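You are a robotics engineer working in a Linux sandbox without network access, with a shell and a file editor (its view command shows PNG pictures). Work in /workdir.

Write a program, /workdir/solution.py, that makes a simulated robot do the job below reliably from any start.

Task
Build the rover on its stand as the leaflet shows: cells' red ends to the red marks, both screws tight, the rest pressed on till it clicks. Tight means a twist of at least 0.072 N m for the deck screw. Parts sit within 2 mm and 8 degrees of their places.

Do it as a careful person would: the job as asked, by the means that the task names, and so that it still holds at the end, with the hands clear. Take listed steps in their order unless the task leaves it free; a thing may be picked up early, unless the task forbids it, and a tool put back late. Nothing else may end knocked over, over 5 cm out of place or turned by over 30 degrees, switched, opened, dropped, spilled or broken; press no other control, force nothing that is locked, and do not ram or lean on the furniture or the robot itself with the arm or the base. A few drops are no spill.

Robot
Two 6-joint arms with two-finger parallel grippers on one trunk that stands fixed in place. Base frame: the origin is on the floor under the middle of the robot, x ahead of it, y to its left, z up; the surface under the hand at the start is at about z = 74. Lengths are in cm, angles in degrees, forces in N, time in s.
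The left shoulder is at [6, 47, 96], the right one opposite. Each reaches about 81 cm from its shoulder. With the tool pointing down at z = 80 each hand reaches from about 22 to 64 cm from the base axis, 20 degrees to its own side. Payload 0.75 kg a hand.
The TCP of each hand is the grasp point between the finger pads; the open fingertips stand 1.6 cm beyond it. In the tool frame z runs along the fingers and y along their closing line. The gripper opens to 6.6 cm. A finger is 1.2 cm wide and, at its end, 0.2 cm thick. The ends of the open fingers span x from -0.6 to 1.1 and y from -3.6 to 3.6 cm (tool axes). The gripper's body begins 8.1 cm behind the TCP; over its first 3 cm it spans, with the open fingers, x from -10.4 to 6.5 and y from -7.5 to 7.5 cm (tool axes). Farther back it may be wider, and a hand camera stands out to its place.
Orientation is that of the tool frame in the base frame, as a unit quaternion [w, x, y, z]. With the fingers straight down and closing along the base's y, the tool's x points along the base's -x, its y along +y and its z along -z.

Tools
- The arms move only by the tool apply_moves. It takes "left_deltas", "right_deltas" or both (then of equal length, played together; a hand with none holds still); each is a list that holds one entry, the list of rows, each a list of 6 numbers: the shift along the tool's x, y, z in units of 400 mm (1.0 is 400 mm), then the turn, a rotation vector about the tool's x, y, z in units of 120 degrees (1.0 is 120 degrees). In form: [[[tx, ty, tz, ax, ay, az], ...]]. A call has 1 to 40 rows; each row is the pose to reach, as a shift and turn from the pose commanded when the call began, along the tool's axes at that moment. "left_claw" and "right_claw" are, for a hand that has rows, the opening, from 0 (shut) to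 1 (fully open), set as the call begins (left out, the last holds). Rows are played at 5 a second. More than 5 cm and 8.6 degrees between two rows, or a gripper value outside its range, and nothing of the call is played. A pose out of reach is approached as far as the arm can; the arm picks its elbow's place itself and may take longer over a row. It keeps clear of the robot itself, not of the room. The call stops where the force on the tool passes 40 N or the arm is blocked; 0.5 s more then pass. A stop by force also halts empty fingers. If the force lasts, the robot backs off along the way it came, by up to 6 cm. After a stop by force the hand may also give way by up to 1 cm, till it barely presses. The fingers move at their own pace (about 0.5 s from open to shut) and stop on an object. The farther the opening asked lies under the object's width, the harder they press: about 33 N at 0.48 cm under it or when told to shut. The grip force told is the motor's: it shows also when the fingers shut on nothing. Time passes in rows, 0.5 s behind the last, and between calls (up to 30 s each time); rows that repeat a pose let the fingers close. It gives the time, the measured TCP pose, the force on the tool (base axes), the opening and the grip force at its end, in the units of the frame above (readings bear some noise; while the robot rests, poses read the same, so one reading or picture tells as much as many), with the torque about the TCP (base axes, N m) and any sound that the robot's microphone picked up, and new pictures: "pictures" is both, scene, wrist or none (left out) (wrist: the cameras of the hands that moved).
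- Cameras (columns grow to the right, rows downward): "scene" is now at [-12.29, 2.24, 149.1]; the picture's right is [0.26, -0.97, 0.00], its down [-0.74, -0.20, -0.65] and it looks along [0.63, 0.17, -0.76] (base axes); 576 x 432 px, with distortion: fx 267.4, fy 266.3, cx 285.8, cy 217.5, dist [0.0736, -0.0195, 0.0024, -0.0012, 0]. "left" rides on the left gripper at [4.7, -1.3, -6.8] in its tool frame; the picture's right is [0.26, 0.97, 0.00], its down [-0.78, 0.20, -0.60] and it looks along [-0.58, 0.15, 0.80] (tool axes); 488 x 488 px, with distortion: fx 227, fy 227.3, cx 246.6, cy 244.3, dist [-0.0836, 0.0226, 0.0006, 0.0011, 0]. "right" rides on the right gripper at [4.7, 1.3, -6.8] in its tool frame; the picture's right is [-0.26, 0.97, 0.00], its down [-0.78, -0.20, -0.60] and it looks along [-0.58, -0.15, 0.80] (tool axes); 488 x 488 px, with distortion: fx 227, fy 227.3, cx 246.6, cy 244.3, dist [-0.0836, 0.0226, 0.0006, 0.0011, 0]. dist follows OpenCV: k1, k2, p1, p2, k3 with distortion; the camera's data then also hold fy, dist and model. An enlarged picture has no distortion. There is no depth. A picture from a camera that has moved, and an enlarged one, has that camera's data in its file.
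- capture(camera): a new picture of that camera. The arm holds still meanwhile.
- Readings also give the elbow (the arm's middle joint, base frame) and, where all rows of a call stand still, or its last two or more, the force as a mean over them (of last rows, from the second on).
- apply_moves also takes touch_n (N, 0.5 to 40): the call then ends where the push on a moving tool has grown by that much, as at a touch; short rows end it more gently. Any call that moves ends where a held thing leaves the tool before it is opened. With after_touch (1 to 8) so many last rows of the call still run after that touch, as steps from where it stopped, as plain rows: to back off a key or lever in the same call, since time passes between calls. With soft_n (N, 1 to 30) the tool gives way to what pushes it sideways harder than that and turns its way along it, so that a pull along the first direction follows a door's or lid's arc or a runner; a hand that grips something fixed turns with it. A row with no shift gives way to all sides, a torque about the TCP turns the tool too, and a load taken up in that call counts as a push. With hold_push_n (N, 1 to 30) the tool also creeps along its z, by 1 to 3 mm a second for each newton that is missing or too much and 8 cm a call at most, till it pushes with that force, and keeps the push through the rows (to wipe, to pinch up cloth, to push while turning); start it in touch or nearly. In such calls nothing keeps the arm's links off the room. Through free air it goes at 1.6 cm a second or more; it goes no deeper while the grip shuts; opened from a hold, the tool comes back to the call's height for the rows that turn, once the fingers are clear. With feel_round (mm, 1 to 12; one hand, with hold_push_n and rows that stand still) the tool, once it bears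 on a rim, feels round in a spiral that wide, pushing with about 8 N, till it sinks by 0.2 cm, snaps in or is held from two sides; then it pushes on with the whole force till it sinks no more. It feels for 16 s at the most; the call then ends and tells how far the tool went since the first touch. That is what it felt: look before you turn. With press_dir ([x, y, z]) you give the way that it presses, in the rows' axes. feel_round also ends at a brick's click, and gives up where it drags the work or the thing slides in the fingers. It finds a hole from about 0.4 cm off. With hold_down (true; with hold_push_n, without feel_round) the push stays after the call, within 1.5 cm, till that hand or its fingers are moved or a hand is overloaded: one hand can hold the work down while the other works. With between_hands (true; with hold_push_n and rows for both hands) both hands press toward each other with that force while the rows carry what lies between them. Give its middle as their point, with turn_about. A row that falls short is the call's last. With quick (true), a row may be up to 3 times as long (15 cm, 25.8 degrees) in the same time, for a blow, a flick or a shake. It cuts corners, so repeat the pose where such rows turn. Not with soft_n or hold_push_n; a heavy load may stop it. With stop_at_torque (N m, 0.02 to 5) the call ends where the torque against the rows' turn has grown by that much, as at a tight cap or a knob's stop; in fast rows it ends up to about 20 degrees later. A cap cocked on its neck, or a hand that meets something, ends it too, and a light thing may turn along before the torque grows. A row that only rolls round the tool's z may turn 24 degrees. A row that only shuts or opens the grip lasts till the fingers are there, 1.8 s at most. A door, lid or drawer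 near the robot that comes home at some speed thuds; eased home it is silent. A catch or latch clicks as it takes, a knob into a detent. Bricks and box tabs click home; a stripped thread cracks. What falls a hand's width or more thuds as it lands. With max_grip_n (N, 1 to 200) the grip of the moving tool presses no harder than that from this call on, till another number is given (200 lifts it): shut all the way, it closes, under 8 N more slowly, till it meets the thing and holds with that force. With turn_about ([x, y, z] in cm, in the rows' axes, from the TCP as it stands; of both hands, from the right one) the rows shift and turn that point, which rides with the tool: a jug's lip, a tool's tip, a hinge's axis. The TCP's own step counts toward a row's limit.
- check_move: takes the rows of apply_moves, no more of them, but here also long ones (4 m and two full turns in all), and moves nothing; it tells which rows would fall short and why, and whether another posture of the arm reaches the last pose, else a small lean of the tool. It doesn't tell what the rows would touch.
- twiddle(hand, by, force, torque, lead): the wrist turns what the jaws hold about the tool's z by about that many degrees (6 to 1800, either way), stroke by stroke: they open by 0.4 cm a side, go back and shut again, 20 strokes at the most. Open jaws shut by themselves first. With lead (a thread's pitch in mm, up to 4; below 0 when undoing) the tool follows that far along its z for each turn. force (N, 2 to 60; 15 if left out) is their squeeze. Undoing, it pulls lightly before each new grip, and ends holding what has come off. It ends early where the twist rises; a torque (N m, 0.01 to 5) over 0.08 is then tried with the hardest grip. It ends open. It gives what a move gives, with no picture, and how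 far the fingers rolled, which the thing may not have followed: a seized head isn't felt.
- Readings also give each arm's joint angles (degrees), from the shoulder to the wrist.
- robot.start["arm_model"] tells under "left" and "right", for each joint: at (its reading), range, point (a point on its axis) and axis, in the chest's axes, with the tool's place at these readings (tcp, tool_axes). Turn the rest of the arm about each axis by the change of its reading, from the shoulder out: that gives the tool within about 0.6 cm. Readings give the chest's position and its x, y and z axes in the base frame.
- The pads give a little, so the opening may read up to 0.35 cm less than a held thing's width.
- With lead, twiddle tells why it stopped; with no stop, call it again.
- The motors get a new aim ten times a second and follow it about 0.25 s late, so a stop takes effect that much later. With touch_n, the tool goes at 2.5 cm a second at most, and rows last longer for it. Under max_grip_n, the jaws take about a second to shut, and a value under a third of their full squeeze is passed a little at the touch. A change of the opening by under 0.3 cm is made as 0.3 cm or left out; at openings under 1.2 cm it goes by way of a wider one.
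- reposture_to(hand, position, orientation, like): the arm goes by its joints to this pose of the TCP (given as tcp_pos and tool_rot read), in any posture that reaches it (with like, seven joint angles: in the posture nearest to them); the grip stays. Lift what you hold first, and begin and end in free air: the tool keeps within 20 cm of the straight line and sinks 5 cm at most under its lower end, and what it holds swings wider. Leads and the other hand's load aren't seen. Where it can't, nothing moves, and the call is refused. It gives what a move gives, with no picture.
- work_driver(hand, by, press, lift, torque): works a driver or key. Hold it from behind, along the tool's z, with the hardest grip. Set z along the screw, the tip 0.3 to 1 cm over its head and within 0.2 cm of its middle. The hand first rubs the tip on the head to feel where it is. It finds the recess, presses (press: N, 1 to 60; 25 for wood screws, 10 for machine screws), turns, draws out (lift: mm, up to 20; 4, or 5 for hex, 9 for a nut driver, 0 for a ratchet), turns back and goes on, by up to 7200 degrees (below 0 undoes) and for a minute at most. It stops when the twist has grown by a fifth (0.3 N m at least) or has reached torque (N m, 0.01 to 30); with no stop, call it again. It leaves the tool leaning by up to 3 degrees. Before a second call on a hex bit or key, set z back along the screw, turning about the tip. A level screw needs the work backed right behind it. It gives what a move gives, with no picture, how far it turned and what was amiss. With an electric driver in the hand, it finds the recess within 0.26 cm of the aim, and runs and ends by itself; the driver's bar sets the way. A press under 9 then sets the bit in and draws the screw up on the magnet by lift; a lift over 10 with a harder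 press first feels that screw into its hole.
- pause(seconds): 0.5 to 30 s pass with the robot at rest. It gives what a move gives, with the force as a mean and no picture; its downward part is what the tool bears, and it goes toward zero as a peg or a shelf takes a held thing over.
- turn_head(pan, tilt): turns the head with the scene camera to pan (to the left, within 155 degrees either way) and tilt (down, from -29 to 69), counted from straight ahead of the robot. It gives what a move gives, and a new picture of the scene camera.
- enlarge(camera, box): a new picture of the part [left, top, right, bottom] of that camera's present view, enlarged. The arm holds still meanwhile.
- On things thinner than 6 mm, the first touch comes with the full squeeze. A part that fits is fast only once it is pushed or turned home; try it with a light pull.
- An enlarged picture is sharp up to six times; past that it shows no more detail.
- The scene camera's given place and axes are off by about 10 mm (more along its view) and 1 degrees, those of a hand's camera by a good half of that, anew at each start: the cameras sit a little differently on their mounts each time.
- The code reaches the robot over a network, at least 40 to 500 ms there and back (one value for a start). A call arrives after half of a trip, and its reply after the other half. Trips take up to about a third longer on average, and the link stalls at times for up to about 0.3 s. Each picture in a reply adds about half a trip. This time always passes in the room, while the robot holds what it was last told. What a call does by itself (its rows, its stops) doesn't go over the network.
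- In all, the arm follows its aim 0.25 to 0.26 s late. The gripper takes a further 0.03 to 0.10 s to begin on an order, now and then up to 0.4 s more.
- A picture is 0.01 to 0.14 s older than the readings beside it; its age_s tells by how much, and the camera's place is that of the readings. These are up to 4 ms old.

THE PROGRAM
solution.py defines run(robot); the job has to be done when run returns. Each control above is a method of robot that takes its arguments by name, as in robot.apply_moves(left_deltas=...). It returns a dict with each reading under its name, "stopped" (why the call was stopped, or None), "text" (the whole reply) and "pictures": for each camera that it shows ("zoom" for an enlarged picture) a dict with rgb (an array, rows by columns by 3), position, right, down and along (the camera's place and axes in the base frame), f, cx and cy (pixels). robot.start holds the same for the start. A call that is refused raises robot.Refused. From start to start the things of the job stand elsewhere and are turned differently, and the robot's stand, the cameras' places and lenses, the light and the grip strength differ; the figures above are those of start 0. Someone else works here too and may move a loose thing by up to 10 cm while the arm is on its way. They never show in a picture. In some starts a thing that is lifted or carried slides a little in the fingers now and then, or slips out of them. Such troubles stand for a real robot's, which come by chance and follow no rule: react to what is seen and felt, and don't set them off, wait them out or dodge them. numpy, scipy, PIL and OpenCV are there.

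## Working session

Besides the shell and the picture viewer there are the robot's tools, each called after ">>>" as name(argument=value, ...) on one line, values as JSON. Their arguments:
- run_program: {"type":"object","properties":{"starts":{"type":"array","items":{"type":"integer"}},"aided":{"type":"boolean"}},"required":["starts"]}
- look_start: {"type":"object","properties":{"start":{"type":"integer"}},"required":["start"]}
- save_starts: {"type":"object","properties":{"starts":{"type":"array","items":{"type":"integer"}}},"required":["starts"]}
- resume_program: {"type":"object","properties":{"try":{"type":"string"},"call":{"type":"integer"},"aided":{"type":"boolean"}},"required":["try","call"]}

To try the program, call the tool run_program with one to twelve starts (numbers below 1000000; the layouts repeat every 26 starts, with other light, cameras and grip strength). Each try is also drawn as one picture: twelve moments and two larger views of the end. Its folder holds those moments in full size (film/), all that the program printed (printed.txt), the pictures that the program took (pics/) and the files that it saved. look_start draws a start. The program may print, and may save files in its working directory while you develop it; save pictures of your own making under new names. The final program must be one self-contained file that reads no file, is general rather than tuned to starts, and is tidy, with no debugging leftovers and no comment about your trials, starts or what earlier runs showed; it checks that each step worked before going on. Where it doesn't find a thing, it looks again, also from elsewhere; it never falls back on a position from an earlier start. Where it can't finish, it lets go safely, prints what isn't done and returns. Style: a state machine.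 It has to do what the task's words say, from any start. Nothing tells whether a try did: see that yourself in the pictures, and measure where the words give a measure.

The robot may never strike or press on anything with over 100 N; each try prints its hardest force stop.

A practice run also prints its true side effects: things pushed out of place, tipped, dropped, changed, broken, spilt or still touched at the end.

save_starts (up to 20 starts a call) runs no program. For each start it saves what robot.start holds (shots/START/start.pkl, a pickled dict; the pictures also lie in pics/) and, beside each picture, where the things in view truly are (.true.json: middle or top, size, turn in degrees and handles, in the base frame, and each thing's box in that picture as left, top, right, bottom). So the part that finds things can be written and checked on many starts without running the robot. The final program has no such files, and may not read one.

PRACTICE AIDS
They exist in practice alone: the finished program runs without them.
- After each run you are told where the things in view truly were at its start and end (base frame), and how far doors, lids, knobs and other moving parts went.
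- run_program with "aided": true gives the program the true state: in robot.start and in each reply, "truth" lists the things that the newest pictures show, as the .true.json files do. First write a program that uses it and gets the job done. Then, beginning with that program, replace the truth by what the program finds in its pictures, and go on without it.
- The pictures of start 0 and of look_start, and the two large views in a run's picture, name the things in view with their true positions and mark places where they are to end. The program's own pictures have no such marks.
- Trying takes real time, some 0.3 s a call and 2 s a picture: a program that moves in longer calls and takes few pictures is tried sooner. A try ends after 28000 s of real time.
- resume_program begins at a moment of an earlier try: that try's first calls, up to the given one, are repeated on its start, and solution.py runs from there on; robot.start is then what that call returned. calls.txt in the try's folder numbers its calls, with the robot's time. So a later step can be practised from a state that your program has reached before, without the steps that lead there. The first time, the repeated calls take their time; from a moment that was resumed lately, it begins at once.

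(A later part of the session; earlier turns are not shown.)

```bash
cd /workdir && cat src/c_shapes.py && cat dev/hook.py && cat dev/e12.py && cat dev/n.sh dev/ck.py dev/mk.sh
```

```text
# ---------------------------------------------------------------- the kit
# The rover's frame: x to the right, y to its rear, z up from the chassis plate's top.
# Each part's frame is parallel to it when the part is fitted (the left motor, wheel and cell are turned).

TABLE_TOP, PLATE_HEIGHT, DECK_TOP = 74.0, 2.8, 4.0
STAND_BARS = (-4.5, 1.3)  # only between these y is the chassis borne by its stand
SCREW_HOLES = ((-1.8, -6.2), (1.1, 6.7))


def peg(radius, zs, colour, at):
    return lathe([(radius, zs[0]), (radius, zs[1] - 0.12), (radius - 0.1, zs[1])], colour, at, 12)


def chassis_solids():
    side = frame((3.6, 3.975), 0.957, 3.165, 0.305, 0.745, "teal") + peg(0.295, (0, 0.9), "teal", (4.2, -6.4))
    for x, y in itertools.product((2.17, 5.03), (1.42, 2.98)):
        side += box((x - 0.165, x + 0.165), (y - 0.1, y + 0.1), (0, 0.58), "teal")
    out = prism(rounded(5.39, 7.49, 0.15) + [0, 0.29], (-0.3, 0), "teal") + mirrored(side, 0)
    for sign, y in ((-1, -1.0), (1, -4.1)):
        out += frame((0, y), 3.343, 0.946, 0.256, 0.795, "black")
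        out += box((sign * 3.7, sign * 5.2), (y - 0.7, y + 0.7), (0, 0.01), "red")
    for x, y in SCREW_HOLES:
        out += mirrored(box((x - 0.545, x + 0.545), (y - 0.545, y + 0.545), (0, 3.2), "teal"), 0)
        out += spot(0.422, 3.2, "yellow", (x, y)) + spot(0.228, 3.203, "black", (x, y))
        out += peg(0.25, (3.2, 4.0), "teal", (-x, y))
    return out


def motor_solids():
    def can(radius, flat, ys, colour):
        a = np.linspace(-1, 1, 7) * np.arcsin(flat / radius)
        return solid([(radius * np.sin(k), y, s * radius * np.cos(k)) for y in ys for k in a for s in (1, -1)], colour, 30)

    return (box((-0.935, 0.935), (-0.635, 3.08), (-1.125, 1.125), "yellow", 0.155)
            + can(1.12, 0.91, (-2.74, -0.635), "shiny") + can(1.02, 0.75, (-3.08, -2.74), "black")
            + moved(shift(0, 1.975, 0) @ TO_X, peg(0.27, (0.935, 2.32), "table", (0, 0))))


def clip_solids():
    leg = solid([(x, s * y, z) for x in (1.29, 1.7) for s in (1, -1) for y, z in ((0.5, 0), (0.6, 0.2), (0.6, 2.28))],
                "orange")
    return box((-1.7, 1.7), (-0.6, 0.6), (2.28, 2.7), "orange", 0.08) + mirrored(leg, 0)


def cell_solids():
    def drum(z0, z1, colour):
        return lathe([(0.805, z0), (0.925, z0 + 0.12), (0.925, z1 - 0.12), (0.805, z1)], colour)

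    return moved(TO_X, drum(-3.24, 2.48, "sky") + drum(2.48, 3.24, "red") + spot(0.4, 3.26, "shiny"))


def bumper_solids():
    block = box((3.5, 4.9), (-1.1, 0.7), (0, 1.25), "black", 0.04) + spot(0.32, 1.25, "black", (4.2, 0))
    return box((-5.37, 5.37), (-1.585, -0.96), (0, 1.6), "black", 0.15) + mirrored(block, 0)


def deck_solids():
    out = prism(rounded(2.895, 7.3, 0.42) + [0, 0.3], (-0.8, 0), "grey") + peg(0.25, (0, 0.8), "grey", (0, 4.74))
    for hole in SCREW_HOLES:
        out += mirrored(spot(0.262, 0, "black", hole), 0)
    for x, colour in ((2.0, "red"), (-2.0, "green")):
        out += spot(0.795, 0, colour, (x, -3.1)) + peg(0.24, (0, 0.7), "grey", (x, -3.1))
    for half, y, top in ((0.59, 2.7, 0.6), (0.59, -1.3, 0.6), (0.79, -5.08, 0.7)):
        out += box((-half, half), (y - 0.15, y + 0.15), (0, top), "grey", 0.05)
    return out


def screw_solids(colour):
    return (lathe([(0.45, 0), (0.45, 0.33), (0.38, 0.41)], colour, sides=16)
            + lathe([(0.15, -1.27), (0.23, -1.17), (0.23, 0)], colour, sides=12))


def controller_solids():
    return (box((-1.9, 1.9), (-2.8, 2.8), (0, 1.0), "black") + box((-1.87, 1.87), (-2.77, 2.77), (1.0, 1.04), "navy")
            + box((-0.47, 0.47), (2.08, 2.85), (1.04, 1.42), "shiny")
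            + box((-0.51, 0.51), (-0.6, 0.42), (1.04, 1.17), "black"))


def shield_solids():
    return (mirrored(box((1.155, 1.7), (-1.71, 1.71), (0, 0.85), "black"), 0)
            + box((-1.7, 1.7), (-1.76, 1.76), (0.85, 0.97), "red")
            + mirrored(box((-1.0, 1.0), (1.0, 1.71), (0.97, 1.7), "green", 0.07), 1)
            + box((-0.7, 0.7), (-0.7, 0.7), (0.97, 1.8), "black", 0.07))


def sonar_solids():
    eye = moved(shift(1.31, 0, 2.12) @ TO_Y, rod(0.8, (-0.82, -0.02), "shiny"))
    return (box((-1.39, 1.39), (-0.59, 0.59), (0, 1.05), "orange") + box((-0.85, 0.85), (-0.2, 0.2), (-0.003, 0), "black")
            + box((-2.25, 2.25), (-0.02, 0.29), (1.05, 3.12), "navy") + mirrored(eye, 0))


def dome_solids(colour):
    return lathe([(0.65, 0), (0.65, 1.48), (0.51, 2.0)], colour)


def antenna_solids():
    return (lathe([(0.785, 0), (0.785, 1.6), (0.287, 2.215)], "black")
            + lathe([(0.287, 2.215), (0.216, 5.8), (0.09, 6.0)], "black", sides=12))


def wheel_solids():
    tyre = lathe([(2.43, 0), (2.6, 0.17), (2.6, 1.69), (2.43, 1.86)], "black", sides=40)
    return moved(TO_X, tyre + rod(0.605, (-0.52, 0), "yellow") + spot(0.28, -0.52, "black")
                 + rod(1.79, (1.86, 1.88), "yellow", sides=32) + spot(0.49, 1.88, "grey"))


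def bit_solids():
    """The electric driver's bit and collar, from the tip."""
    return (lathe([(0.06, 0), (0.2, 0.2), (0.3, 0.66), (0.3, 2.16)], "shiny", sides=12)
            + rod(0.335, (2.16, 8.34), "shiny", sides=16) + lathe([(0.69, 8.34), (1.44, 9.15), (1.44, 10.93)], "black"))


def handle_solids():
    body = solid([(x, y, 16.29 + side * (4.745 + 0.617 * np.cos(a))) for a in (0.05, 0.5, 1.0, 1.57) for side in (1, -1)
                  for x, y in rounded(*[1.477 + 0.617 * np.sin(a)] * 2, 0.617 * np.sin(a))], "red", 60)
    return (body + mirrored(box((2.0, 2.104), (-1.294, 1.294), (12.32, 18.7), "black"), 0)
            + box((-0.43, 0.43), (-3.08, 0), (9.54, 10.43), "red", 0.1)
            + box((-0.43, 0.43), (0, 2.08), (9.54, 10.43), "green", 0.1))


def stand_solids():
    """The stand's foot and the posts that fence the chassis in."""
    def post(xs, ys):
        return box(xs, ys, (-2.5, 0), "steel")

    return (box((-4.93, 4.93), (-8.07, 8.77), (-2.8, -2.5), "steel") + post((-1, 1), (-7.68, -7.28)) + post((-1, 1), (7.9, 8.3))
            + mirrored(post((5.45, 5.85), (-4.5, -2.9)) + post((5.45, 5.85), (-0.3, 1.3)), 0))


def leaflet_solids():
    """The board with the leaflet's grid and its darkest pictures, from the middle of its front edge."""
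    def printed(outline, colour):
        return prism(outline, (0, 0.02), colour)

    out = box((-21, 21), (0, 29.7), (-0.5, 0), "table") + box((-21, 21), (-0.3, 0), (-0.5, 0), "black")
    for y in (0.8, 9.5, 18.1, 26.8):
        out += box((-20, 20), (y - 0.04, y + 0.04), (0, 0.02), "table")
    for x in (-20, -12, -4, 4, 12, 20):
        out += box((x - 0.04, x + 0.04), (9.5 if x > 0 else 0.8, 26.8), (0, 0.02), "table")
    out += printed([(-19.7, 20.9), (-16, 23.5), (-12.4, 21.2), (-15.7, 19)], "teal")
    out += printed([(5.7, 22.4), (7.1, 23.8), (10.2, 22.6), (9, 20.8)], "sky")
    return moved(shift(0, 0, 0.3) @ spin(60.5, 0, 0), out) + box((-21, 21), (1, 15), (0, 0.4), "table")


def finger_solids(opening):
    """The fingers in the frame of their tips: first their ends, then their roots."""
    def section(back, grow=0.0):
        return [(x, opening / 2 + y, -back) for x in (-0.5 - 0.365 * back - grow, 0.5 + 0.195 * back + grow)
                for y in (0.103 * back, 0.143 + 0.448 * back + grow)]

    root = solid(section(4.0, 0.05) + section(7.0, 0.2) + [(x, y, -9.7) for x, y, _ in section(5.5)], "black")
    return mirrored(solid(section(0) + section(4.2), "black", 30), 1), mirrored(root, 1)


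SOLIDS = {"chassis": chassis_solids(), "motor": motor_solids(), "clip": clip_solids(), "cell": cell_solids(),
          "bumper": bumper_solids(), "deck": deck_solids(),
          "screw": screw_solids("glitter"), "plain screw": screw_solids("shiny"),
          "controller": controller_solids(), "shield": shield_solids(), "sonar": sonar_solids(),
          "red dome": dome_solids("red"), "green dome": dome_solids("green"), "antenna": antenna_solids(),
          "wheel": wheel_solids(), "bit": bit_solids(), "handle": handle_solids(), "driver": bit_solids() + handle_solids(),
          "stand": stand_solids(), "leaflet": leaflet_solids(),
          "holder": box((-5.28, 5.28), (-3.5, 3.5), (0, 7.07), "wood") + spot(0.5, 7.07, "black"),
          "platform": box((-30, 14.5), (-75, 75), (74, 84), "black"), "turret": rod(7, (-12, -1), "black")}
IN_HOLDER = shift(0, 0, 1.0)
SOLIDS["driver in holder"] = SOLIDS["holder"] + moved(IN_HOLDER, SOLIDS["driver"])
SHAPES = {name: Shape(solids) for name, solids in SOLIDS.items()}


def resting(kind, down, raised=0.0):
    """The pose of a part that lies on the face nearest to a direction, with its centre over the origin."""
    shape = SHAPES[kind]
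    faces = ConvexHull(shape.points).equations
    face = faces[(faces[:, :3] @ unit(down)).argmax()]
    t = pose(Rotation.align_vectors([-EZ], [face[:3]])[0].as_matrix())
    return shift(*-apply(t, shape.centre)[:2], raised - face[3]) @ t


# For each kind of part: the colour to look for, and how it can lie. First come the ways in which the kit is laid out.
LOOKS = {"motor": ("yellow", [-EZ, EZ], [-EX]), "clip": ("orange", [EY], [-EZ, EZ, EX]), "cell": ("sky", [-EZ], []),
         "bumper": ("black", [-EZ], [(0, 0.2, 1), -EY, EY]), "deck": ("grey", [-EZ], []),
         "screw": ("glitter", [(0, 1, -0.2)], [EZ]), "controller": ("navy", [-EZ], [EZ, EX, -EX]),
         "shield": ("green", [-EZ], [EZ, EX]), "sonar": ("navy", [(0, -1, -0.08)], [-EZ, (0, 1, 0.15)]),
         "red dome": ("red", [EY], [-EZ]), "green dome": ("green", [EY], [-EZ]), "antenna": ("black", [EY], [-EZ]),
         "wheel": ("black", [-EZ], [EX, (-1, 0, -0.25)])}
TABLE_RESTS = {kind: [(resting(kind, down), 0.0 if k < len(usual) else 0.5) for k, down in enumerate(usual + rare)]
               for kind, (_, usual, rare) in LOOKS.items()}
PROPPED = {"wheel": [resting("wheel", -EZ, 0.4)], "deck": [resting("deck", -EZ, 1.2)]}
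USUAL_RESTS = {kind: [t for t, risk in rests if not risk] + PROPPED.get(kind, []) for kind, rests in TABLE_RESTS.items()}
RESTS = {kind: USUAL_RESTS[kind] + [t for t, risk in rests if risk] for kind, rests in TABLE_RESTS.items()}
RESTS["holder"], RESTS["driver"], PROPPED["driver"] = [np.eye(4)], [IN_HOLDER], [IN_HOLDER]
KIT = {"deck": 1, "wheel": 2, "motor": 2, "cell": 2, "controller": 1, "sonar": 1, "shield": 1, "clip": 2, "red dome": 1,
       "green dome": 1, "bumper": 1, "antenna": 1, "screw": 2}


def laid(kind, t):
    """The pose nearest to a given one in which a part rests on the table."""
    middle = SHAPES[kind].centre
    x, y, z = apply(t, middle)
    rest = min(RESTS[kind], key=lambda r: angle_between(r[2, :3], t[2, :3]) + abs(apply(r, middle)[2] + TABLE_TOP - z))
    m = t[:3, :3] @ rest[:3, :3].T
    return shift(x, y, TABLE_TOP) @ spin(0, 0, np.degrees(np.arctan2(m[1, 0] - m[0, 1], m[0, 0] + m[1, 1]))) @ rest
# ---- development only
import pickle,time,os,traceback,re
np.set_printoptions(suppress=True,precision=2,linewidth=200)
os.makedirs('o',exist_ok=True); NOTE=open('notes.txt','w'); T0=time.time(); NPIC=[0]; NOW=[0.]; CALLS=[0]
def note(*a): print(*a,file=NOTE,flush=True)
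def show(v,g=.8): return np.ascontiguousarray((np.clip(v.image/1.15,0,1)**g*255).astype(np.uint8)[...,::-1])
def keep(v): return dict(image=v.image.astype(np.float16),focal=v.focal,centre=v.centre,eye=v.eye.copy())
def name_of(shape): return next((k for k,s in SHAPES.items() if s is shape),'fingers' if len(shape.planes)==2 else 'built')
_locate=locate; QUIET=[True]
def locate(view,shape,guesses,reach,spread,others=(),tries=3,sampled=False):
    t0=time.time(); f=_locate(view,shape,guesses,reach,spread,others,tries,sampled)
    if view.size.max()<1000 and not QUIET[0]:
        NPIC[0]+=1; n=NPIC[0]; im=show(view); t=f.pose if f else guesses[0]
        view.cover(others); s=Sketch(view,shape,t,500)
        for u in s.at: cv2.circle(im,tuple(np.round(u*8).astype(int)),5,(255,0,255),-1,cv2.LINE_AA,3)
        txt=f'{n} {name_of(shape)} {f.score if f else -1:.2f}'; cv2.putText(im,txt,(3,20),0,.7,(255,0,0),2); cv2.imwrite(f'o/{n:04d}.jpg',im)
        note('   #'+txt,f'sh{f.share if f else 0:.2f}',step_to(guesses[0],t,shape.centre),f'n{len(guesses)} r{reach:.1f} {time.time()-t0:.1f}s')
        pickle.dump(dict(jpg=cv2.imencode('.jpg',(np.clip(view.image/1.5,0,1)*255).astype(np.uint8),[1,97])[1],focal=view.focal,centre=view.centre,eye=view.eye,shape=name_of(shape),
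            guesses=np.array(guesses),reach=reach,spread=spread,pose=t,others=[(name_of(s),p) for s,p in others],opening=[a.opening for a in JOB[0].bench.arms],done=len(JOB[0].bench.fitted),rover=JOB[0].bench.rover),open(f'o/{n:04d}.pkl','wb'))
    return f
_read=Arm.read; LAST={}
def read(self,reply): NOW[0]=reply['time_s']; LAST.clear(); LAST.update(reply); _read(self,reply)
Arm.read=read
JOB=[None]
def traced(name):
    f=getattr(Job,name)
    @functools.wraps(f)
    def g(self,*a):
        if name=='choose': checkpoint(self)
        JOB[0]=self; QUIET[0]=name=='survey'; p=self.plan
        note(f'{name} t{NOW[0]:.0f} w{time.time()-T0:.0f}',self.todo[0].kind if self.todo else '',*([p.arm.hand,f'cost {p.cost:.1f} direct {p.direct} {p.part.kind} tilt {angle_between((p.part.pose@p.pick)[:3,2],-EZ):.0f}>{angle_between((p.goal@p.grasp)[:3,2],-EZ):.0f} w{p.width} at',p.part.centre.round()] if name=='pick' else []))
        try: return f(self,*a)
        except Exception as e:
            note('  !!',repr(e))
            if not isinstance(e,Trouble): traceback.print_exc()
            raise
    setattr(Job,name,g)
for _n in 'survey calibrate choose hunt pick carry set_down insert check poke take_driver drive return_driver recover finish'.split():
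    if hasattr(Job,_n): traced(_n)
def report(job,force):
    b,p=job.bench,job.plan; a=job.arm; R=b.rover; goal=p.goal; sh=p.part.shape; F=np.array(LAST[a.hand+'_wrist_force']); text=a.heard
    loc=lambda t,g:np.r_[R[:3,:3].T@step_to(g,t,sh.centre)[:3],R[:3,:3].T@step_to(g,t,sh.centre)[3:]]; I=lambda v:v.round().astype(int)
    if not a.load: note(f' P {force}',I(100*R[:3,:3].T@(a.tips()-job.poking)[:3,3]),'F',I(F),text); return
    t=a.tips()@a.held(); m=loc(t,goal); note(f' R {force}: m',I(m[:3]*100),f'{norm(m[3:]):.1f}','F',I(F),text,f'#{NPIC[0]}')
SEEN=[0,'feel',26]
_play=Arm.play; TQ=open('torque.txt','w')
def play(self,aims,opening=None,**o):
    t=_play(self,aims,opening,**o); h=self.hand
    print(HANDS.index(h),*np.r_[inverse(h,self.aim),self.joints,LAST[h+'_wrist_force'],LAST[h+'_torque']].round(3),file=TQ,flush=True); return t
Arm.play=play

import sys,types,glob,io
def brief(t): return ' | '.join(l for l in t.split('\n') if l and not re.match('(left|right)_|chest|head |time_s|(left|right) joints allow|stops so far',l))
class Proxy:
    def __init__(s,r): s.r=r; s.start=r.start; s.Refused=r.Refused
    def __getattr__(s,n):
        f=getattr(s.r,n)
        def g(**k):
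            CALLS[0]+=1; r=f(**k)
            if 'time_s' in r: NOW[0]=r['time_s']
            t=brief(r.get('text',''))
            if t and n!='enlarge': note('   >',CALLS[0],n,t[:400])
            return r
        return g
ROBOT=[None]
class Pk(pickle.Pickler):
    def persistent_id(s,o):
        if isinstance(o,Proxy): return ('robot',0)
        if isinstance(o,type) and globals().get(o.__name__) is o and o.__module__==__name__: return ('class',o.__name__)
        if isinstance(o,Shape): return next((('shape',k) for k,v in SHAPES.items() if v is o),None)
        if isinstance(o,Seat): return ('seat',SEATS.index(o))
        if isinstance(o,Plan): return ('none',0)
class Up(pickle.Unpickler):
    def persistent_load(s,p): return {'robot':lambda k:ROBOT[0],'class':lambda k:globals()[k],'shape':lambda k:SHAPES[k],'seat':lambda k:SEATS[k],'none':lambda k:None}[p[0]](p[1])
def checkpoint(job):
    with open(f'ck_{NOW[0]:.1f}.pkl','wb') as f: Pk(f).dump((job,CALLS[0],NOW[0],[a.reading for a in job.bench.arms]))
    note('CK call',CALLS[0])
def start_number():
    m=re.search(r'start(\d+)',os.getcwd()); return int(m.group(1)) if m else -1
def get_job(robot):
    "a fresh job, or the one saved at the moment that is resumed"
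    ROBOT[0]=Proxy(robot)
    if robot.start['time_s']<1: return Job(ROBOT[0]),False
    fs=sorted(glob.glob(f'/workdir/runs/*_start{start_number()}*/ck_*.pkl'),key=lambda f:abs(float(f.split('ck_')[1][:-4])-robot.start['time_s']))
    job,CALLS[0],NOW[0],_=Up(open(fs[0],'rb')).load(); note('resumed',fs[0],robot.start['time_s'],[a.reading[:3,3]-robot.start.get(a.hand+'_tcp_pos',0) for a in job.bench.arms])
    for k,v in Job(Fresh(job)).__dict__.items(): job.__dict__.setdefault(k,v)
    for t in job.bench.things(): t.__dict__.setdefault('vetted',False); t.__dict__.setdefault('shifts',0)
    for a in job.bench.arms: a.heard=''
    job.calibrated=True
    JOB[0]=job; return job,True
class Fresh:
    def __init__(s,job): s.start=pickle.load(open('/workdir/shots/0/start.pkl','rb'))
def run(robot):
    job,resumed=get_job(robot); job.run(job.choose if resumed else None)
_print=print
def print(*a,**k):
    if k: return _print(*a,**k)
    if str(a[0]).startswith('Not done') and 'not fitted' in str(a[1]): return
    _print(str(a[0])[:70],*a[1:])
def snap(job,name,pts,margin=1.5,arm=None):
    a=arm or job.arm; v=a.camera.look(a.eye(),np.array(pts),margin); cv2.imwrite(name+'.jpg',show(v)); pickle.dump(keep(v),open(name+'.pkl','wb')); return v
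def run(robot):
    job,_=get_job(robot); b=job.bench; QUIET[0]=False
    heads=[apply(b.rover@s.pose,s.spots[0]) for s in SEATS[8:10]]
    arm,grasp=driver_grasp(b,heads); job.use(arm); d=b.driver
    note('grasp',arm.hand,log6(grasp),d.pose[:3,3])
    tips=d.pose@grasp
    b.go(arm,arm.solve(backed(tips,2.5*way_in(tips))),FULL_OPENING)
    note(b.see_part(arm,d,1.5),b.see_part(arm,b.holder,1.5),log6(inv(b.holder.pose)@d.pose))
    for share in (1,0):
        tips=d.pose@grasp; arm.slide(backed(tips,share*way_in(tips)),MEDIUM)
        note(b.see_part(arm,d,0.8),b.see_part(arm,b.holder,0.8),log6(inv(b.holder.pose)@d.pose))
    arm.settle(d.pose@grasp,(0.1,1)); arm.set_opening(0); note('opening',arm.opening)
    arm.carry(d,inv(grasp)); b.fixtures.remove(d); b.see_load(arm)
    F=lambda:np.array(LAST[arm.hand+'_wrist_force'])
    arm.weight=3.0
    arm.slide(shift(0,0,DRIVER_LIFT)@arm.tips(),(0.8,3)); note('lifted',F(),arm.bias)
    b.see_load(arm); t=arm.tips()@arm.held(); snap(job,'lifted',[t[:3,3]],2)
    other=b.arms[0]
    head=heads[0]; goal=driving_pose(b,arm,inv(arm.held()),head)[0]
    b.go(arm,arm.solve(shift(0,0,2)@goal@inv(arm.held())))
    b.see_load(arm); b.see_rover(arm); snap(job,'over',[head],2)
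    b.go_and_face(other,head+3*EZ,(12,16)); b.see_rover(other)
    snap(job,'side0',[head,head+12*EZ],1.5,other)
    snap(job,'side1',[head,head+3*EZ],1,other)
    note('tip',(arm.tips()@arm.held())[:3,3],head)
    pickle.dump(arm.tips()@arm.held(),open('dpose.pkl','wb'))
    checkpoint(job)
#!/bin/bash
# n.sh RUN [from-pattern [to-pattern]] : brief notes ; P=1 keeps picture lines
f=$(ls -d /workdir/runs/$1*|head -1)/notes.txt
sed -E 's/ +/ /g; s/\[ /[/g; s/ \]/]/g; s/([0-9])\. /\1 /g; s/([0-9])\.\]/\1]/g; s/\b0\./\./g; s/ w[0-9]+ / /; s/array//; s/np.float[0-9]+//; s/Trouble//' $f | sed -n "/${2:-.}/,/${3:-ZZZ}/p" | { [ -n "$P" ] && cat || grep -v '^ #'; } | grep -v '^choose\|^carry t\|^check t\|^recover t\|^set_down t' | sed -E 's/^CK call /CK/' | sed -E "s/ F \[[^]]*\]//; s/apply_moves //; s/ direct True//" | cut -c1-130 | awk '/^(pick|hunt|poke)/{printf "\n"} {printf "%s;",$0}'; echo
# exec'd helper: load a checkpoint offline
import os,sys,glob
_cwd=os.getcwd(); os.makedirs('/tmp/w',exist_ok=True); os.chdir('/tmp/w')
exec(''.join(open(f).read() for f in sorted(glob.glob('/workdir/src/*.py')))+open('/workdir/dev/hook.py').read())
os.chdir(_cwd); print=_print
def load(run,t):
    fs=sorted(glob.glob(f'/workdir/runs/{run}*/ck_*.pkl'),key=lambda f:abs(float(f.split('ck_')[1][:-4])-t))
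    job=Up(open(fs[0],'rb')).load()[0]; JOB[0]=job; QUIET[0]=True; return job
#!/bin/bash
# mk.sh [dev files...] -> solution.py
cd /workdir; cat src/*.py $(for f in "$@"; do echo dev/$f.py; done) > solution.py; python3 -c "import ast;ast.parse(open('solution.py').read())" && wc -l solution.py
```

```bash
cd /workdir && cat src/d_vision.py
```

```text
# ---------------------------------------------------------------- vision

TINTS = np.array([  # for each of COLOURS: hue and its leeway, least and most saturation, least and most value
    (0, 999, -1, 0.13, 0.5, 9), (0, 999, -1, 0.2, -1, 0.36), (219, 50, 0.04, 0.2, 0.45, 1.0),
    (0, 999, -1, 0.2, 0.25, 0.72), (188, 14, 0.18, 1, -1, 9), (47, 8, 0.42, 1, -1, 9), (19, 7, 0.3, 1, -1, 9),
    (-2, 9, 0.33, 1, -1, 9), (130, 25, 0.25, 1, -1, 9), (214, 9, 0.33, 1, 0.4, 9), (227, 11, 0.2, 1, -1, 1.0),
    (33, 10, 0.16, 0.45, 0.3, 9), (0, 999, -1, 0.24, 0.2, 9), (300, 20, 0.35, 1, -1, 9)], np.float32)
BLACK, GLITTER = COLOURS.index("black"), COLOURS.index("glitter")
DIRECTIONS = 8


def ramp(x):
    return np.clip(x, 0, 1)


def tones(image):
    """Hue, saturation and value; the saturation of dark pixels is played down."""
    hsv = cv2.cvtColor(np.maximum(image, 0), cv2.COLOR_RGB2HSV)
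    hsv[..., 1] *= hsv[..., 2] * 1.15 / (hsv[..., 2] + 0.15)
    return hsv


def likeness(hsv, colour):
    """How well tones match a colour (or an array of colours), from 0 to 1."""
    hue, leeway, s0, s1, v0, v1 = np.moveaxis(TINTS[colour], -1, 0)
    h, s, v = np.moveaxis(hsv, -1, 0)
    return (ramp(2 - abs((h - hue + 180) % 360 - 180) / leeway) * ramp(1 + (s - s0) / np.clip(s0 / 2, 0.02, 0.12))
            * ramp(1 + (s1 - s) / 0.1) * ramp(1 + np.minimum(v - v0, v1 - v) / 0.18))


def table_tint(rgb):
    """The colour cast of a picture in which the table is the main bright thing."""
    px = rgb[::3, ::3].reshape(-1, 3).astype(float)
    px = px[px.max(1) < 252] if (px.max(1) < 252).any() else px
    px = px[px.sum(1) >= np.percentile(px.sum(1), 60)] + 1
    px /= px.mean(1, keepdims=True)
    tint = np.median(px, axis=0)
    for width in (0.08, 0.04, 0.03):
        tint = np.average(px, axis=0, weights=np.exp(-((px - tint) ** 2).sum(1) / width ** 2) + 1e-9)
    return tint


def balanced(rgb, tint):
    """A picture in which the well-lit table is white."""
    image = rgb.astype(np.float32) / np.float32(tint)
    px = image[::4, ::4].reshape(-1, 3)
    value = px.max(1)
    plain = value[(value - px.min(1) < 0.15 * value) & (value > 90)]
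    return image / np.float32(np.percentile(plain, 80) if len(plain) > 0.02 * len(px) else 200)


class View:
    """A picture without distortion, and where its camera is taken to be."""

    def __init__(self, image, focal, centre, eye):
        self.image, self.focal, self.centre, self.eye = image, focal, np.array(centre, float), eye
        self.size = np.array(image.shape[1::-1])

    def flat(self, points):
        """The pixels of points in the camera's frame."""
        return points[..., :2] / np.maximum(points[..., 2:], 0.05) * self.focal + self.centre

    def pixels(self, points):
        return self.flat(apply(inv(self.eye), points))

    def rays(self, pixels):
        return np.c_[(pixels - self.centre) / self.focal, np.ones(len(pixels))]

    def ground(self, pixels, height):
        """The points at a height that pixels show."""
        rays = self.rays(pixels) @ self.eye[:3, :3].T
        return self.eye[:3, 3] + rays * (height - self.eye[2, 3]) / np.minimum(rays[:, 2:], -1e-3)

    def scale(self, point):
        """Pixels to the centimetre at a point."""
        return self.focal / max(apply(inv(self.eye), point)[2], 2.0)

    def within(self, pixels, margin=0):
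        return ((pixels >= margin) & (pixels <= self.size - 1 - margin)).all(-1)

    def patch(self, low, high, scale):
        """A part of the picture at a smaller scale, or None if next to nothing of it is there."""
        low, high = np.clip(low, 0, self.size).astype(int), np.clip(high, 0, self.size).astype(int)
        if (high - low).min() * scale < 12:
            return None
        image = self.image[low[1]:high[1], low[0]:high[0]]
        if scale < 1:
            image = cv2.resize(image, None, fx=scale, fy=scale, interpolation=cv2.INTER_AREA)
        return View(image, self.focal * scale, (self.centre - low + 0.5) * scale - 0.5, self.eye)

    def painted(self, scale):
        """The picture with a colour of their own on patches that glitter, as a screw does but not its shadow."""
        def disc(size):
            return cv2.getStructuringElement(cv2.MORPH_ELLIPSE, (int(size) | 1,) * 2)

        def closed(image, size):
            return cv2.morphologyEx(image, cv2.MORPH_CLOSE, disc(max(size * scale, 3)))

        value = cv2.GaussianBlur(self.image.mean(2), (0, 0), 0.7)
        ridges = closed(value, 0.36) + closed(-value, 0.36)
        mask = ramp((ridges - 2 * np.median(ridges) - 0.02) / 0.06) * ramp(2.5 - self.hsv[..., 1] / 0.1)
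        mask = -closed(-closed(mask, 0.3), 0.28)[..., None]
        return View(np.float32(self.image * (1 - mask) + mask * [0.7, 0.1, 0.7]), self.focal, self.centre, self.eye)

    def render(self, things, stride=1):
        """Inverse depth, index and colour of (shape, pose) pairs at every so many pixels."""
        grid = np.dstack(np.meshgrid(*[np.arange(0, n, stride) for n in self.size]))
        found = cast([(shape, inv(self.eye) @ t) for shape, t in things], self.rays(grid.reshape(-1, 2)))
        return [layer.reshape(grid.shape[:2]) for layer in found[:3]]

    def cover(self, things):
        """Notes the things that may hide, or lie behind, what is looked for."""
        self.stride = max(1, round(np.sqrt(self.size.prod()) / 130))
        near, _, self.behind = self.render(things, self.stride)
        self.front = ndimage.maximum_filter(near, 3)

    def covering(self, pixels):
        at = np.minimum(np.clip(pixels / self.stride + 0.5, 0, None).astype(int), np.array(self.front.shape[::-1]) - 1)
        return self.front[at[:, 1], at[:, 0]], self.behind[at[:, 1], at[:, 0]]

    def smooth(self):
        return cv2.GaussianBlur(np.sqrt(np.maximum(self.image, 0) + 0.05), (0, 0), 0.8)

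    def hsv(self):
        return tones(cv2.GaussianBlur(self.image, (0, 0), 0.7))

    def shows(self, pixels, colours):
        at = np.clip(np.round(pixels).astype(int), 0, self.size - 1)
        return likeness(self.hsv[at[:, 1], at[:, 0]], colours)

    def unexplained(self, things, margin, colours=range(len(COLOURS))):
        """A mask of the pixels that are not on the things' faces of some colours, nor within a margin of them."""
        known = np.uint8(np.isin(self.render(things, 2)[2], colours))
        known = cv2.resize(known, None, fx=2, fy=2)[:self.size[1], :self.size[0]]
        return 1 - cv2.dilate(known, np.ones((2 * margin + 1,) * 2))

    def layers(self, margin):
        """Maps of the colours, and of edges by their direction, with a margin round them."""
        gx, gy = (cv2.Sobel(self.smooth, -1, dx, 1 - dx) / 8 for dx in (1, 0))
        xx, xy, yy = (gx * gx).sum(2), (gx * gy).sum(2), (gy * gy).sum(2)
        total = xx + yy + 0.0008
        along = cv2.GaussianBlur(np.dstack([(xx - yy) / total, 2 * xy / total]), (0, 0), 1.0)
        maps = [likeness(self.hsv, k) for k in range(len(COLOURS))]
        maps += [along @ np.float32([np.cos(a), np.sin(a)]) for a in np.arange(DIRECTIONS) * 2 * np.pi / DIRECTIONS]
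        return np.pad(np.float32(maps), ((0, 0), (margin, margin), (margin, margin)))


class Sketch:
    """What a view should show of a shape at a pose: points on its edges and on its faces."""

    def __init__(self, view, shape, t, edges=150, faces=200):
        local = inv(view.eye) @ t
        a, b = shape.points[shape.ends[:, 0]], shape.points[shape.ends[:, 1]]
        facing = np.einsum("ekj,ej->ek", shape.normals, inv(local)[:3, 3] - a) > 0
        drawn = (facing[:, 0] != facing[:, 1]) | (shape.sharp & facing[:, 0])
        a, b = a[drawn], b[drawn]
        pa, pb = apply(local, a), apply(local, b)
        ua, ub = view.flat(pa), view.flat(pb)
        length = np.linalg.norm(ub - ua, axis=1) * (np.minimum(pa[:, 2], pb[:, 2]) > 1) + 1e-6
        length = np.minimum(length, view.size.max())
        total = np.cumsum(length)
        marks = np.arange(1, max(total[-1], 2), max(2.0, total[-1] / (2.5 * edges)))
        k = np.minimum(np.searchsorted(total, marks), len(total) - 1)
        points = b[k] + (a[k] - b[k]) * ((total[k] - marks) / length[k])[:, None]
        seen = apply(local, points)
        at, normal = view.flat(seen), unit((ub - ua)[k])[:, ::-1] * [1, -1]
        corners = np.clip(view.flat(apply(local, shape.points)), 0, view.size - 1)
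        low, high = corners.min(0), corners.max(0)
        spots = low + (high - low) * (np.arange(faces)[:, None] * [0.754878, 0.569840] % 1)
        n = len(at)
        near, _, colour, face = cast([(shape, local)],
                                     view.rays(np.vstack([at, at - 1.2 * normal, at + 1.2 * normal, spots])))
        depth, sides, across = near[:3 * n].reshape(3, n), colour[n:3 * n].reshape(2, n), face[n:3 * n].reshape(2, n, 3)
        real = (depth[0] * (seen[:, 2] - 0.03) < 1) & (sides.max(0) >= 0) & (
            (sides[0] != sides[1]) | ((across[0] * across[1]).sum(1) < 0.85)
            | (abs(depth[1] - depth[2]) * seen[:, 2] ** 2 > 0.25 + 4 * seen[:, 2] / view.focal))
        front, behind = view.covering(at)
        keep = real & view.within(at, 3) & (front * (seen[:, 2] - 0.25) < 1)
        keep &= (sides.min(0) >= 0) | (behind != BLACK) | (sides.max(0) != BLACK)
        flip = sides[0] < 0
        normal[flip], sides[:, flip] = -normal[flip], sides[::-1, flip]
        self.share = keep.sum() / max(real.sum(), 1)
        self.points, self.at, self.normal = points[keep], at[keep], normal[keep]
        self.inner, self.outer, self.behind = sides[0, keep], sides[1, keep], behind[keep]
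        keep = (colour[3 * n:] >= 0) & (view.covering(spots)[0] < near[3 * n:])
        self.spots, self.colours = spots[keep], colour[3 * n:][keep]
        weights = np.bincount(self.colours)[self.colours] ** -0.5
        self.weights = weights / max(weights.sum(), 1e-9)

    def slide(self, windows):
        """The best score, and its shift, as the sketch slides over the windows of a view's layers."""
        if len(self.at) < 8 or len(self.spots) < 4:
            return -9.0, np.zeros(2)
        radius = windows.shape[-1] // 2
        rim = (self.outer < 0) & (self.behind != self.inner)
        way = np.round(np.arctan2(self.normal[:, 1], self.normal[:, 0]) / np.pi * DIRECTIONS).astype(int) % DIRECTIONS
        at = np.round(np.vstack([self.at, self.spots, (self.at + 2.5 * self.normal)[rim]])).astype(int)
        layer = np.r_[len(COLOURS) + way, self.colours, self.inner[rim]]
        weight = np.r_[np.full(len(way), 1 / len(way)), self.weights, np.full(rim.sum(), -0.6 / max(rim.sum(), 1))]
        at = np.clip(at, 0, np.array(windows.shape[2:0:-1]) - 1)
        score = np.tensordot(np.float32(weight), windows[layer, at[:, 1], at[:, 0]], 1)
        best = np.unravel_index(score.argmax(), score.shape)
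        return float(score[best]), np.array(best[::-1], float) - radius

    def match(self, view, at, radius):
        """For each edge point, how far along its normal the picture's edge lies, and how clear it is."""
        steps = np.arange(-radius - 3, radius + 3.01, 0.5)
        line = at[:, None] + self.normal[:, None] * steps[:, None]
        side = 1.2 * self.normal[:, None, ::-1] * [1, -1]
        profile = sum(cv2.remap(view.smooth, np.float32(line + k * side), None, cv2.INTER_CUBIC,
                                borderMode=cv2.BORDER_REPLICATE) for k in (-1, 0, 1)) / 3
        slope = np.linalg.norm(profile[:, 2:] - profile[:, :-2], axis=2)[:, 4:-4]
        hsv = tones(profile ** 2 - 0.05)
        inner, outer = (likeness(hsv, np.maximum(c, 0)[:, None]) for c in (self.inner, self.outer))
        lead = inner - outer * (self.outer >= 0)[:, None]
        agree = np.where((self.inner == self.outer)[:, None], np.minimum(inner[:, 2:-10], inner[:, 10:-2]),
                         ramp(lead[:, 2:-10] - lead[:, 10:-2]))
        peak = (slope[:, 1:-1] >= slope[:, :-2]) & (slope[:, 1:-1] >= slope[:, 2:])
        score = peak * np.minimum(slope[:, 1:-1], 0.08) ** 0.7 * (0.4 + agree) * np.exp(-(steps[6:-6] / radius) ** 2)
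        k, rows = score.argmax(1), np.arange(len(at))
        before, top, after = (slope[rows, k + d] for d in range(3))
        offset = steps[6:-6][k] + 0.25 * np.clip((before - after) / np.minimum(before - 2 * top + after, -1e-6), -1, 1)
        return offset, ramp((top - 0.008) / 0.03) * (score.max(1) > 0)


class Fit:
    """A pose found in a view, with a score from 0 to 1 and the information about a step at the shape's centre."""

    def __init__(self, t, score, information, share):
        self.pose, self.score, self.information, self.share = t, score, information, share


def pixel_rates(view, points, centre):
    """How the pixels of points move with a step about a centre: (n, 2, 6)."""
    seen = apply(inv(view.eye), points)
    out = np.zeros((len(seen), 2, 3))
    out[:, 0, 0] = out[:, 1, 1] = 1
    out[:, :, 2] = -seen[:, :2] / seen[:, 2:]
    out = (out * (view.focal / seen[:, 2, None, None])) @ view.eye[:3, :3].T
    return np.concatenate([out, np.radians(np.cross((points - centre)[:, None], out))], axis=2)


def refine(view, shape, t, expected, prior, radii, edges):
    """Draws a pose onto the picture's edges; the prior is the information about the expected pose."""
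    for radius in radii:
        sketch = Sketch(view, shape, t, edges)
        if len(sketch.at) < 10 or not len(sketch.spots):
            return None
        for _ in range(4):
            centre, points = apply(t, shape.centre), apply(t, sketch.points)
            offset, clear = sketch.match(view, view.pixels(points), radius)
            slopes = np.einsum("nk,nkj->nj", sketch.normal, pixel_rates(view, points, centre))
            pull, step = prior @ step_to(t, expected, shape.centre), np.zeros(6)
            for width in (radius, radius / 1.5, radius / 2, radius / 2):
                weight = clear / (1 + ((offset - slopes @ step) / width) ** 2) ** 2 * 3 / radius
                information = slopes.T @ (slopes * weight[:, None])
                step = np.linalg.solve(information + prior, slopes.T @ (weight * offset) + pull)
            t = nudged(t, centre, step)
            if np.std(slopes @ step) < 0.06:
                break
    counts = np.where(sketch.inner == sketch.outer, 0.4, 1.0)
    on_edges = np.average(np.sqrt(clear) * np.exp(-((offset - slopes @ step) / 1.2) ** 2), weights=counts)
    in_colour = sketch.weights @ view.shows(sketch.spots, sketch.colours)
    rim = (sketch.outer < 0) & (sketch.behind < 0)
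    beyond = (sketch.at + (2 + 0.2 * view.scale(centre)) * sketch.normal)[rim]
    spill = view.shows(beyond, sketch.inner[rim]).sum() / (rim.sum() + 10)
    away = step_to(t, expected, shape.centre)
    score = np.sqrt(on_edges * in_colour) - 0.5 * spill - 0.004 * away @ prior @ away
    return Fit(t, float(score), information / 10, sketch.share)


def locate(view, shape, guesses, reach, spread, others=(), tries=3, sampled=False):
    """The best fit of a shape within a reach (cm) of some guessed poses, or None.

    The spread is the uncertainty of a guess: six deviations, or their covariance.
    Sampled guesses are only points to start from: the first is the one that is expected."""
    spread = np.diag(np.square(spread)) if np.ndim(spread) == 1 else spread
    prior, centre = np.linalg.inv(spread), apply(guesses[0], shape.centre)
    scale = view.scale(centre)
    corners = np.vstack([view.pixels(apply(t, shape.points[::3])) for t in guesses])
    low, high = corners.min(0) - (reach + 0.3) * scale - 6, corners.max(0) + (reach + 0.3) * scale + 6
    finest = min(1.0, max(45.0, 90 / shape.radius) / scale)
    shrink = min(finest, max(7.0, 22 / shape.radius, 7 / reach) / scale)
    sizes = np.geomspace(shrink, finest, int(np.log2(finest / shrink) + 1.8))
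    if view.patch(low, high, shrink) is None:
        return None
    if GLITTER in shape.colours:
        finest = min(finest, 60 / scale)
        fine = view.patch(low, high, finest).painted(scale * finest)
        levels = [fine.patch((0, 0), fine.size, size) for size in (min(shrink / finest, 1), 1)]
    else:
        levels = [view.patch(low, high, size) for size in sizes]
    coarse = levels[0]
    coarse.cover(others)
    radius = int(np.ceil(reach * scale * shrink))
    windows = sliding_window_view(coarse.layers(radius), (2 * radius + 1,) * 2, axis=(1, 2))
    edges = int(np.clip(12 * len(shape.planes), 100, 500))
    slides = [Sketch(coarse, shape, t, edges // 2).slide(windows) for t in guesses]
    fits = []
    for k in np.argsort([-score for score, _ in slides])[:tries]:
        if slides[k][0] < max(0.25, 0.8 * max(score for score, _ in slides)):
            break
        centre = apply(guesses[k], shape.centre)
        slopes = pixel_rates(coarse, centre[None], centre)[0]
        t = nudged(guesses[k], centre, spread @ slopes.T @ np.linalg.solve(slopes @ spread @ slopes.T, slides[k][1]))
        expected = guesses[0] if sampled else guesses[k]
        fits.append((refine(coarse, shape, t, expected, prior, (3, 1.5), edges), expected))
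    for level in levels[1:]:
        level.cover(others)
        best = max((fit.score for fit, _ in fits if fit), default=0)
        fits = [(refine(level, shape, fit.pose, expected, prior, (3, 1.5), 2 * edges), expected)
                for fit, expected in fits if fit and fit.score > best - 0.1]
    best, expected = max((pair for pair in fits if pair[0]), key=lambda pair: pair[0].score, default=(None, None))
    if best and GLITTER in shape.colours and scale > 25:
        plain = view.patch(low, high, finest)
        plain.cover(others)
        exact = refine(plain, SHAPES["plain screw"], best.pose, expected, prior, (0.1 * scale * finest, 3, 1.5), 2 * edges)
        if exact:
            best.pose, best.information = exact.pose, exact.information
    return best


def seeds(view, colour, size, height, others, allowed, count, on_top=False):
    """Places at a height where a view shows a patch of a colour, about size cm across, that the others don't explain.

    The patch lies beside the others, unless it may be on top of them."""
    scale = view.scale(view.ground(view.size[None] / 2, height)[0])
    view = view.painted(scale) if colour == "glitter" else view
    small = view.patch((0, 0), view.size, min(1.0, max(3.0, 7 / size) / scale))
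    blur = size * scale * small.focal / view.focal / 2.5
    strength = likeness(small.hsv, COLOURS.index(colour))
    if colour in ("glitter", "black") and not on_top:
        around = cv2.morphologyEx(small.hsv[..., 2], cv2.MORPH_CLOSE, np.ones((int(blur * 3) | 1,) * 2))
        strength = strength * ramp((around - 0.4) / 0.4)
    alike = [COLOURS.index(name) for name in (("shiny", "steel") if colour == "glitter" else (colour,))]
    strength = strength * (small.unexplained(others, 2, alike) if on_top else small.unexplained(others, 1))
    blob = cv2.GaussianBlur(strength, (0, 0), blur) - 0.9 * cv2.GaussianBlur(strength, (0, 0), 2 * blur)
    rows, columns = np.nonzero((blob == ndimage.maximum_filter(blob, int(blur * 4) | 1)) & (blob > 0.02))
    order = np.argsort(-blob[rows, columns])
    places = small.ground(np.c_[columns, rows][order], height)
    return places[allowed(places)][:count]


def yawed(rests, place, step=15):
    """Resting poses at a place on the table, turned all round."""
    return [shift(place[0], place[1], TABLE_TOP) @ spin(0, 0, yaw) @ rest for rest in rests for yaw in range(0, 360, step)]


def patch_size(shape):
    return np.sqrt(np.prod(np.sort(shape.high - shape.low)[1:])) * 0.75


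def search(view, kind, rests, others, allowed, count):
    """Yields fits of a part that lies on the table where the view shows its colour."""
    shape = SHAPES[kind]
    height = TABLE_TOP + apply(rests[0], shape.centre)[2]
    slope = 6 if kind == "deck" else 2
    for place in seeds(view, LOOKS[kind][0], patch_size(shape), height, others, allowed, count):
        fit = locate(view, shape, yawed(rests, place, 10 if shape.radius > 4 else 15), 0.3 + 0.7 * shape.radius,
                     (3, 3, 0.3, slope, slope, 10), others)
        if fit and fit.share > 0.3:
            yield fit


def lumps(view, others, allowed):
    """Shapes for what else lies on the table: low wooden rests, and soft things."""
    small = view.patch((0, 0), view.size, 0.5)
    free, out = small.unexplained(others, 1), []
    for colour, seen_height, height in (("wood", 0.7, 1.2), ("teal", 2.0, 5.0)):
        mask = np.uint8(likeness(small.hsv, COLOURS.index(colour)) > 0.6) * free
        mask = cv2.morphologyEx(cv2.morphologyEx(mask, cv2.MORPH_OPEN, np.ones((3, 3))), cv2.MORPH_CLOSE, np.ones((5, 5)))
        for contour in cv2.findContours(mask, cv2.RETR_EXTERNAL, cv2.CHAIN_APPROX_SIMPLE)[0]:
            hull = cv2.convexHull(contour)[:, 0]
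            low, high = (np.float32(small.ground(hull, TABLE_TOP + z)[:, :2]) for z in (0, seen_height))
            area, outline = cv2.intersectConvexConvex(low, high) if len(hull) > 2 else (0, None)
            if 3 < area < 900 and np.ptp(low, axis=0).max() < 45 and allowed(np.c_[low, low[:, 0]]).any():
                out.append(Shape(prism(outline[:, 0], (TABLE_TOP, TABLE_TOP + height), colour)))
    return out
```

```bash
cd /workdir && cat src/b_geom.py | grep -n "^def \|^class " ; grep -n "^def \|^class \|^[A-Z_, ]* =" src/a_core.py; ls v | tail -5; ls runs | tail -12; ls runs/021_start0 | head -20
```

```text
10:def solid(points, colour, crease=50.0):
15:def box(xs, ys, zs, colour, bevel=0.0):
23:def prism(outline, zs, colour):
27:def lathe(profile, colour, at=(0, 0), sides=24):
35:def rod(radius, zs, colour, at=(0, 0), sides=16):
39:def spot(radius, z, colour, at=(0, 0)):
44:def rounded(half_x, half_y, radius):
51:def moved(t, solids):
55:def mirrored(solids, axis):
60:def frame(centre, half_x, half_y, wall, height, colour):
67:class Shape:
130:def cast(things, rays):
15:HANDS = ("left", "right")
16:EX, EY, EZ = np.eye(3)
19:def pose(rot=None, at=(0, 0, 0)):
27:def turn(x, y, z):
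32:def rotvec(rot):
36:def shift(x, y, z):
40:def spin(x, y, z):
44:def inv(t):
48:def apply(t, points):
52:def unit(v):
57:def norm(v):
61:def exp6(v):
66:def log6(t):
70:def nudged(t, point, step):
75:def step_to(a, b, point):
80:def between(a, b, count):
86:def angle_between(a, b):
92:SHOULDER = {"left": np.array([6.0, 47.0, 96.0]), "right": np.array([6.0, -47.0, 96.0])}
93:MIRROR = {"left": np.array([-1.0, 1, 1, -1, 1, -1]), "right": np.ones(6)}
94:UPPER_ARM, FOREARM, HAND_LENGTH = np.array([5.955, 0, 30.0]), 30.0, 19.97
95:JOINT_LOW = np.array([-170.0, -100, 16, -165, 9, -170])
96:JOINT_HIGH = np.array([170.0, 69.5, 172, 165, 123, 170])
99:def axis_turns(axis, degrees):
110:def links(hand, joints):
124:def forward(hand, joints):
128:def inverse(hand, tool):
144:def joint_margin(joints):
149:def joint_torques(hand, joints, point, force):
160:def rates(function, values, point, indices=None):
168:def path_lengths(poses, shift_unit, turn_unit):
a.png
b.png
c.png
st.png
020_start3
021_start0
021_start1
021_start2
021_start3
022_start1
022_start2
023_start0
024_start0
025_start0
026_start0
027_start0
calls.txt
ck_1017.1.pkl
ck_1024.0.pkl
ck_1031.5.pkl
ck_1087.4.pkl
ck_1145.8.pkl
ck_1160.4.pkl
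ck_1168.9.pkl
ck_1380.2.pkl
ck_1491.0.pkl
ck_1504.6.pkl
ck_155.4.pkl
ck_1565.5.pkl
ck_1620.7.pkl
ck_1735.2.pkl
ck_1742.9.pkl
ck_1776.5.pkl
ck_1832.2.pkl
ck_1887.9.pkl
ck_1971.9.pkl
```

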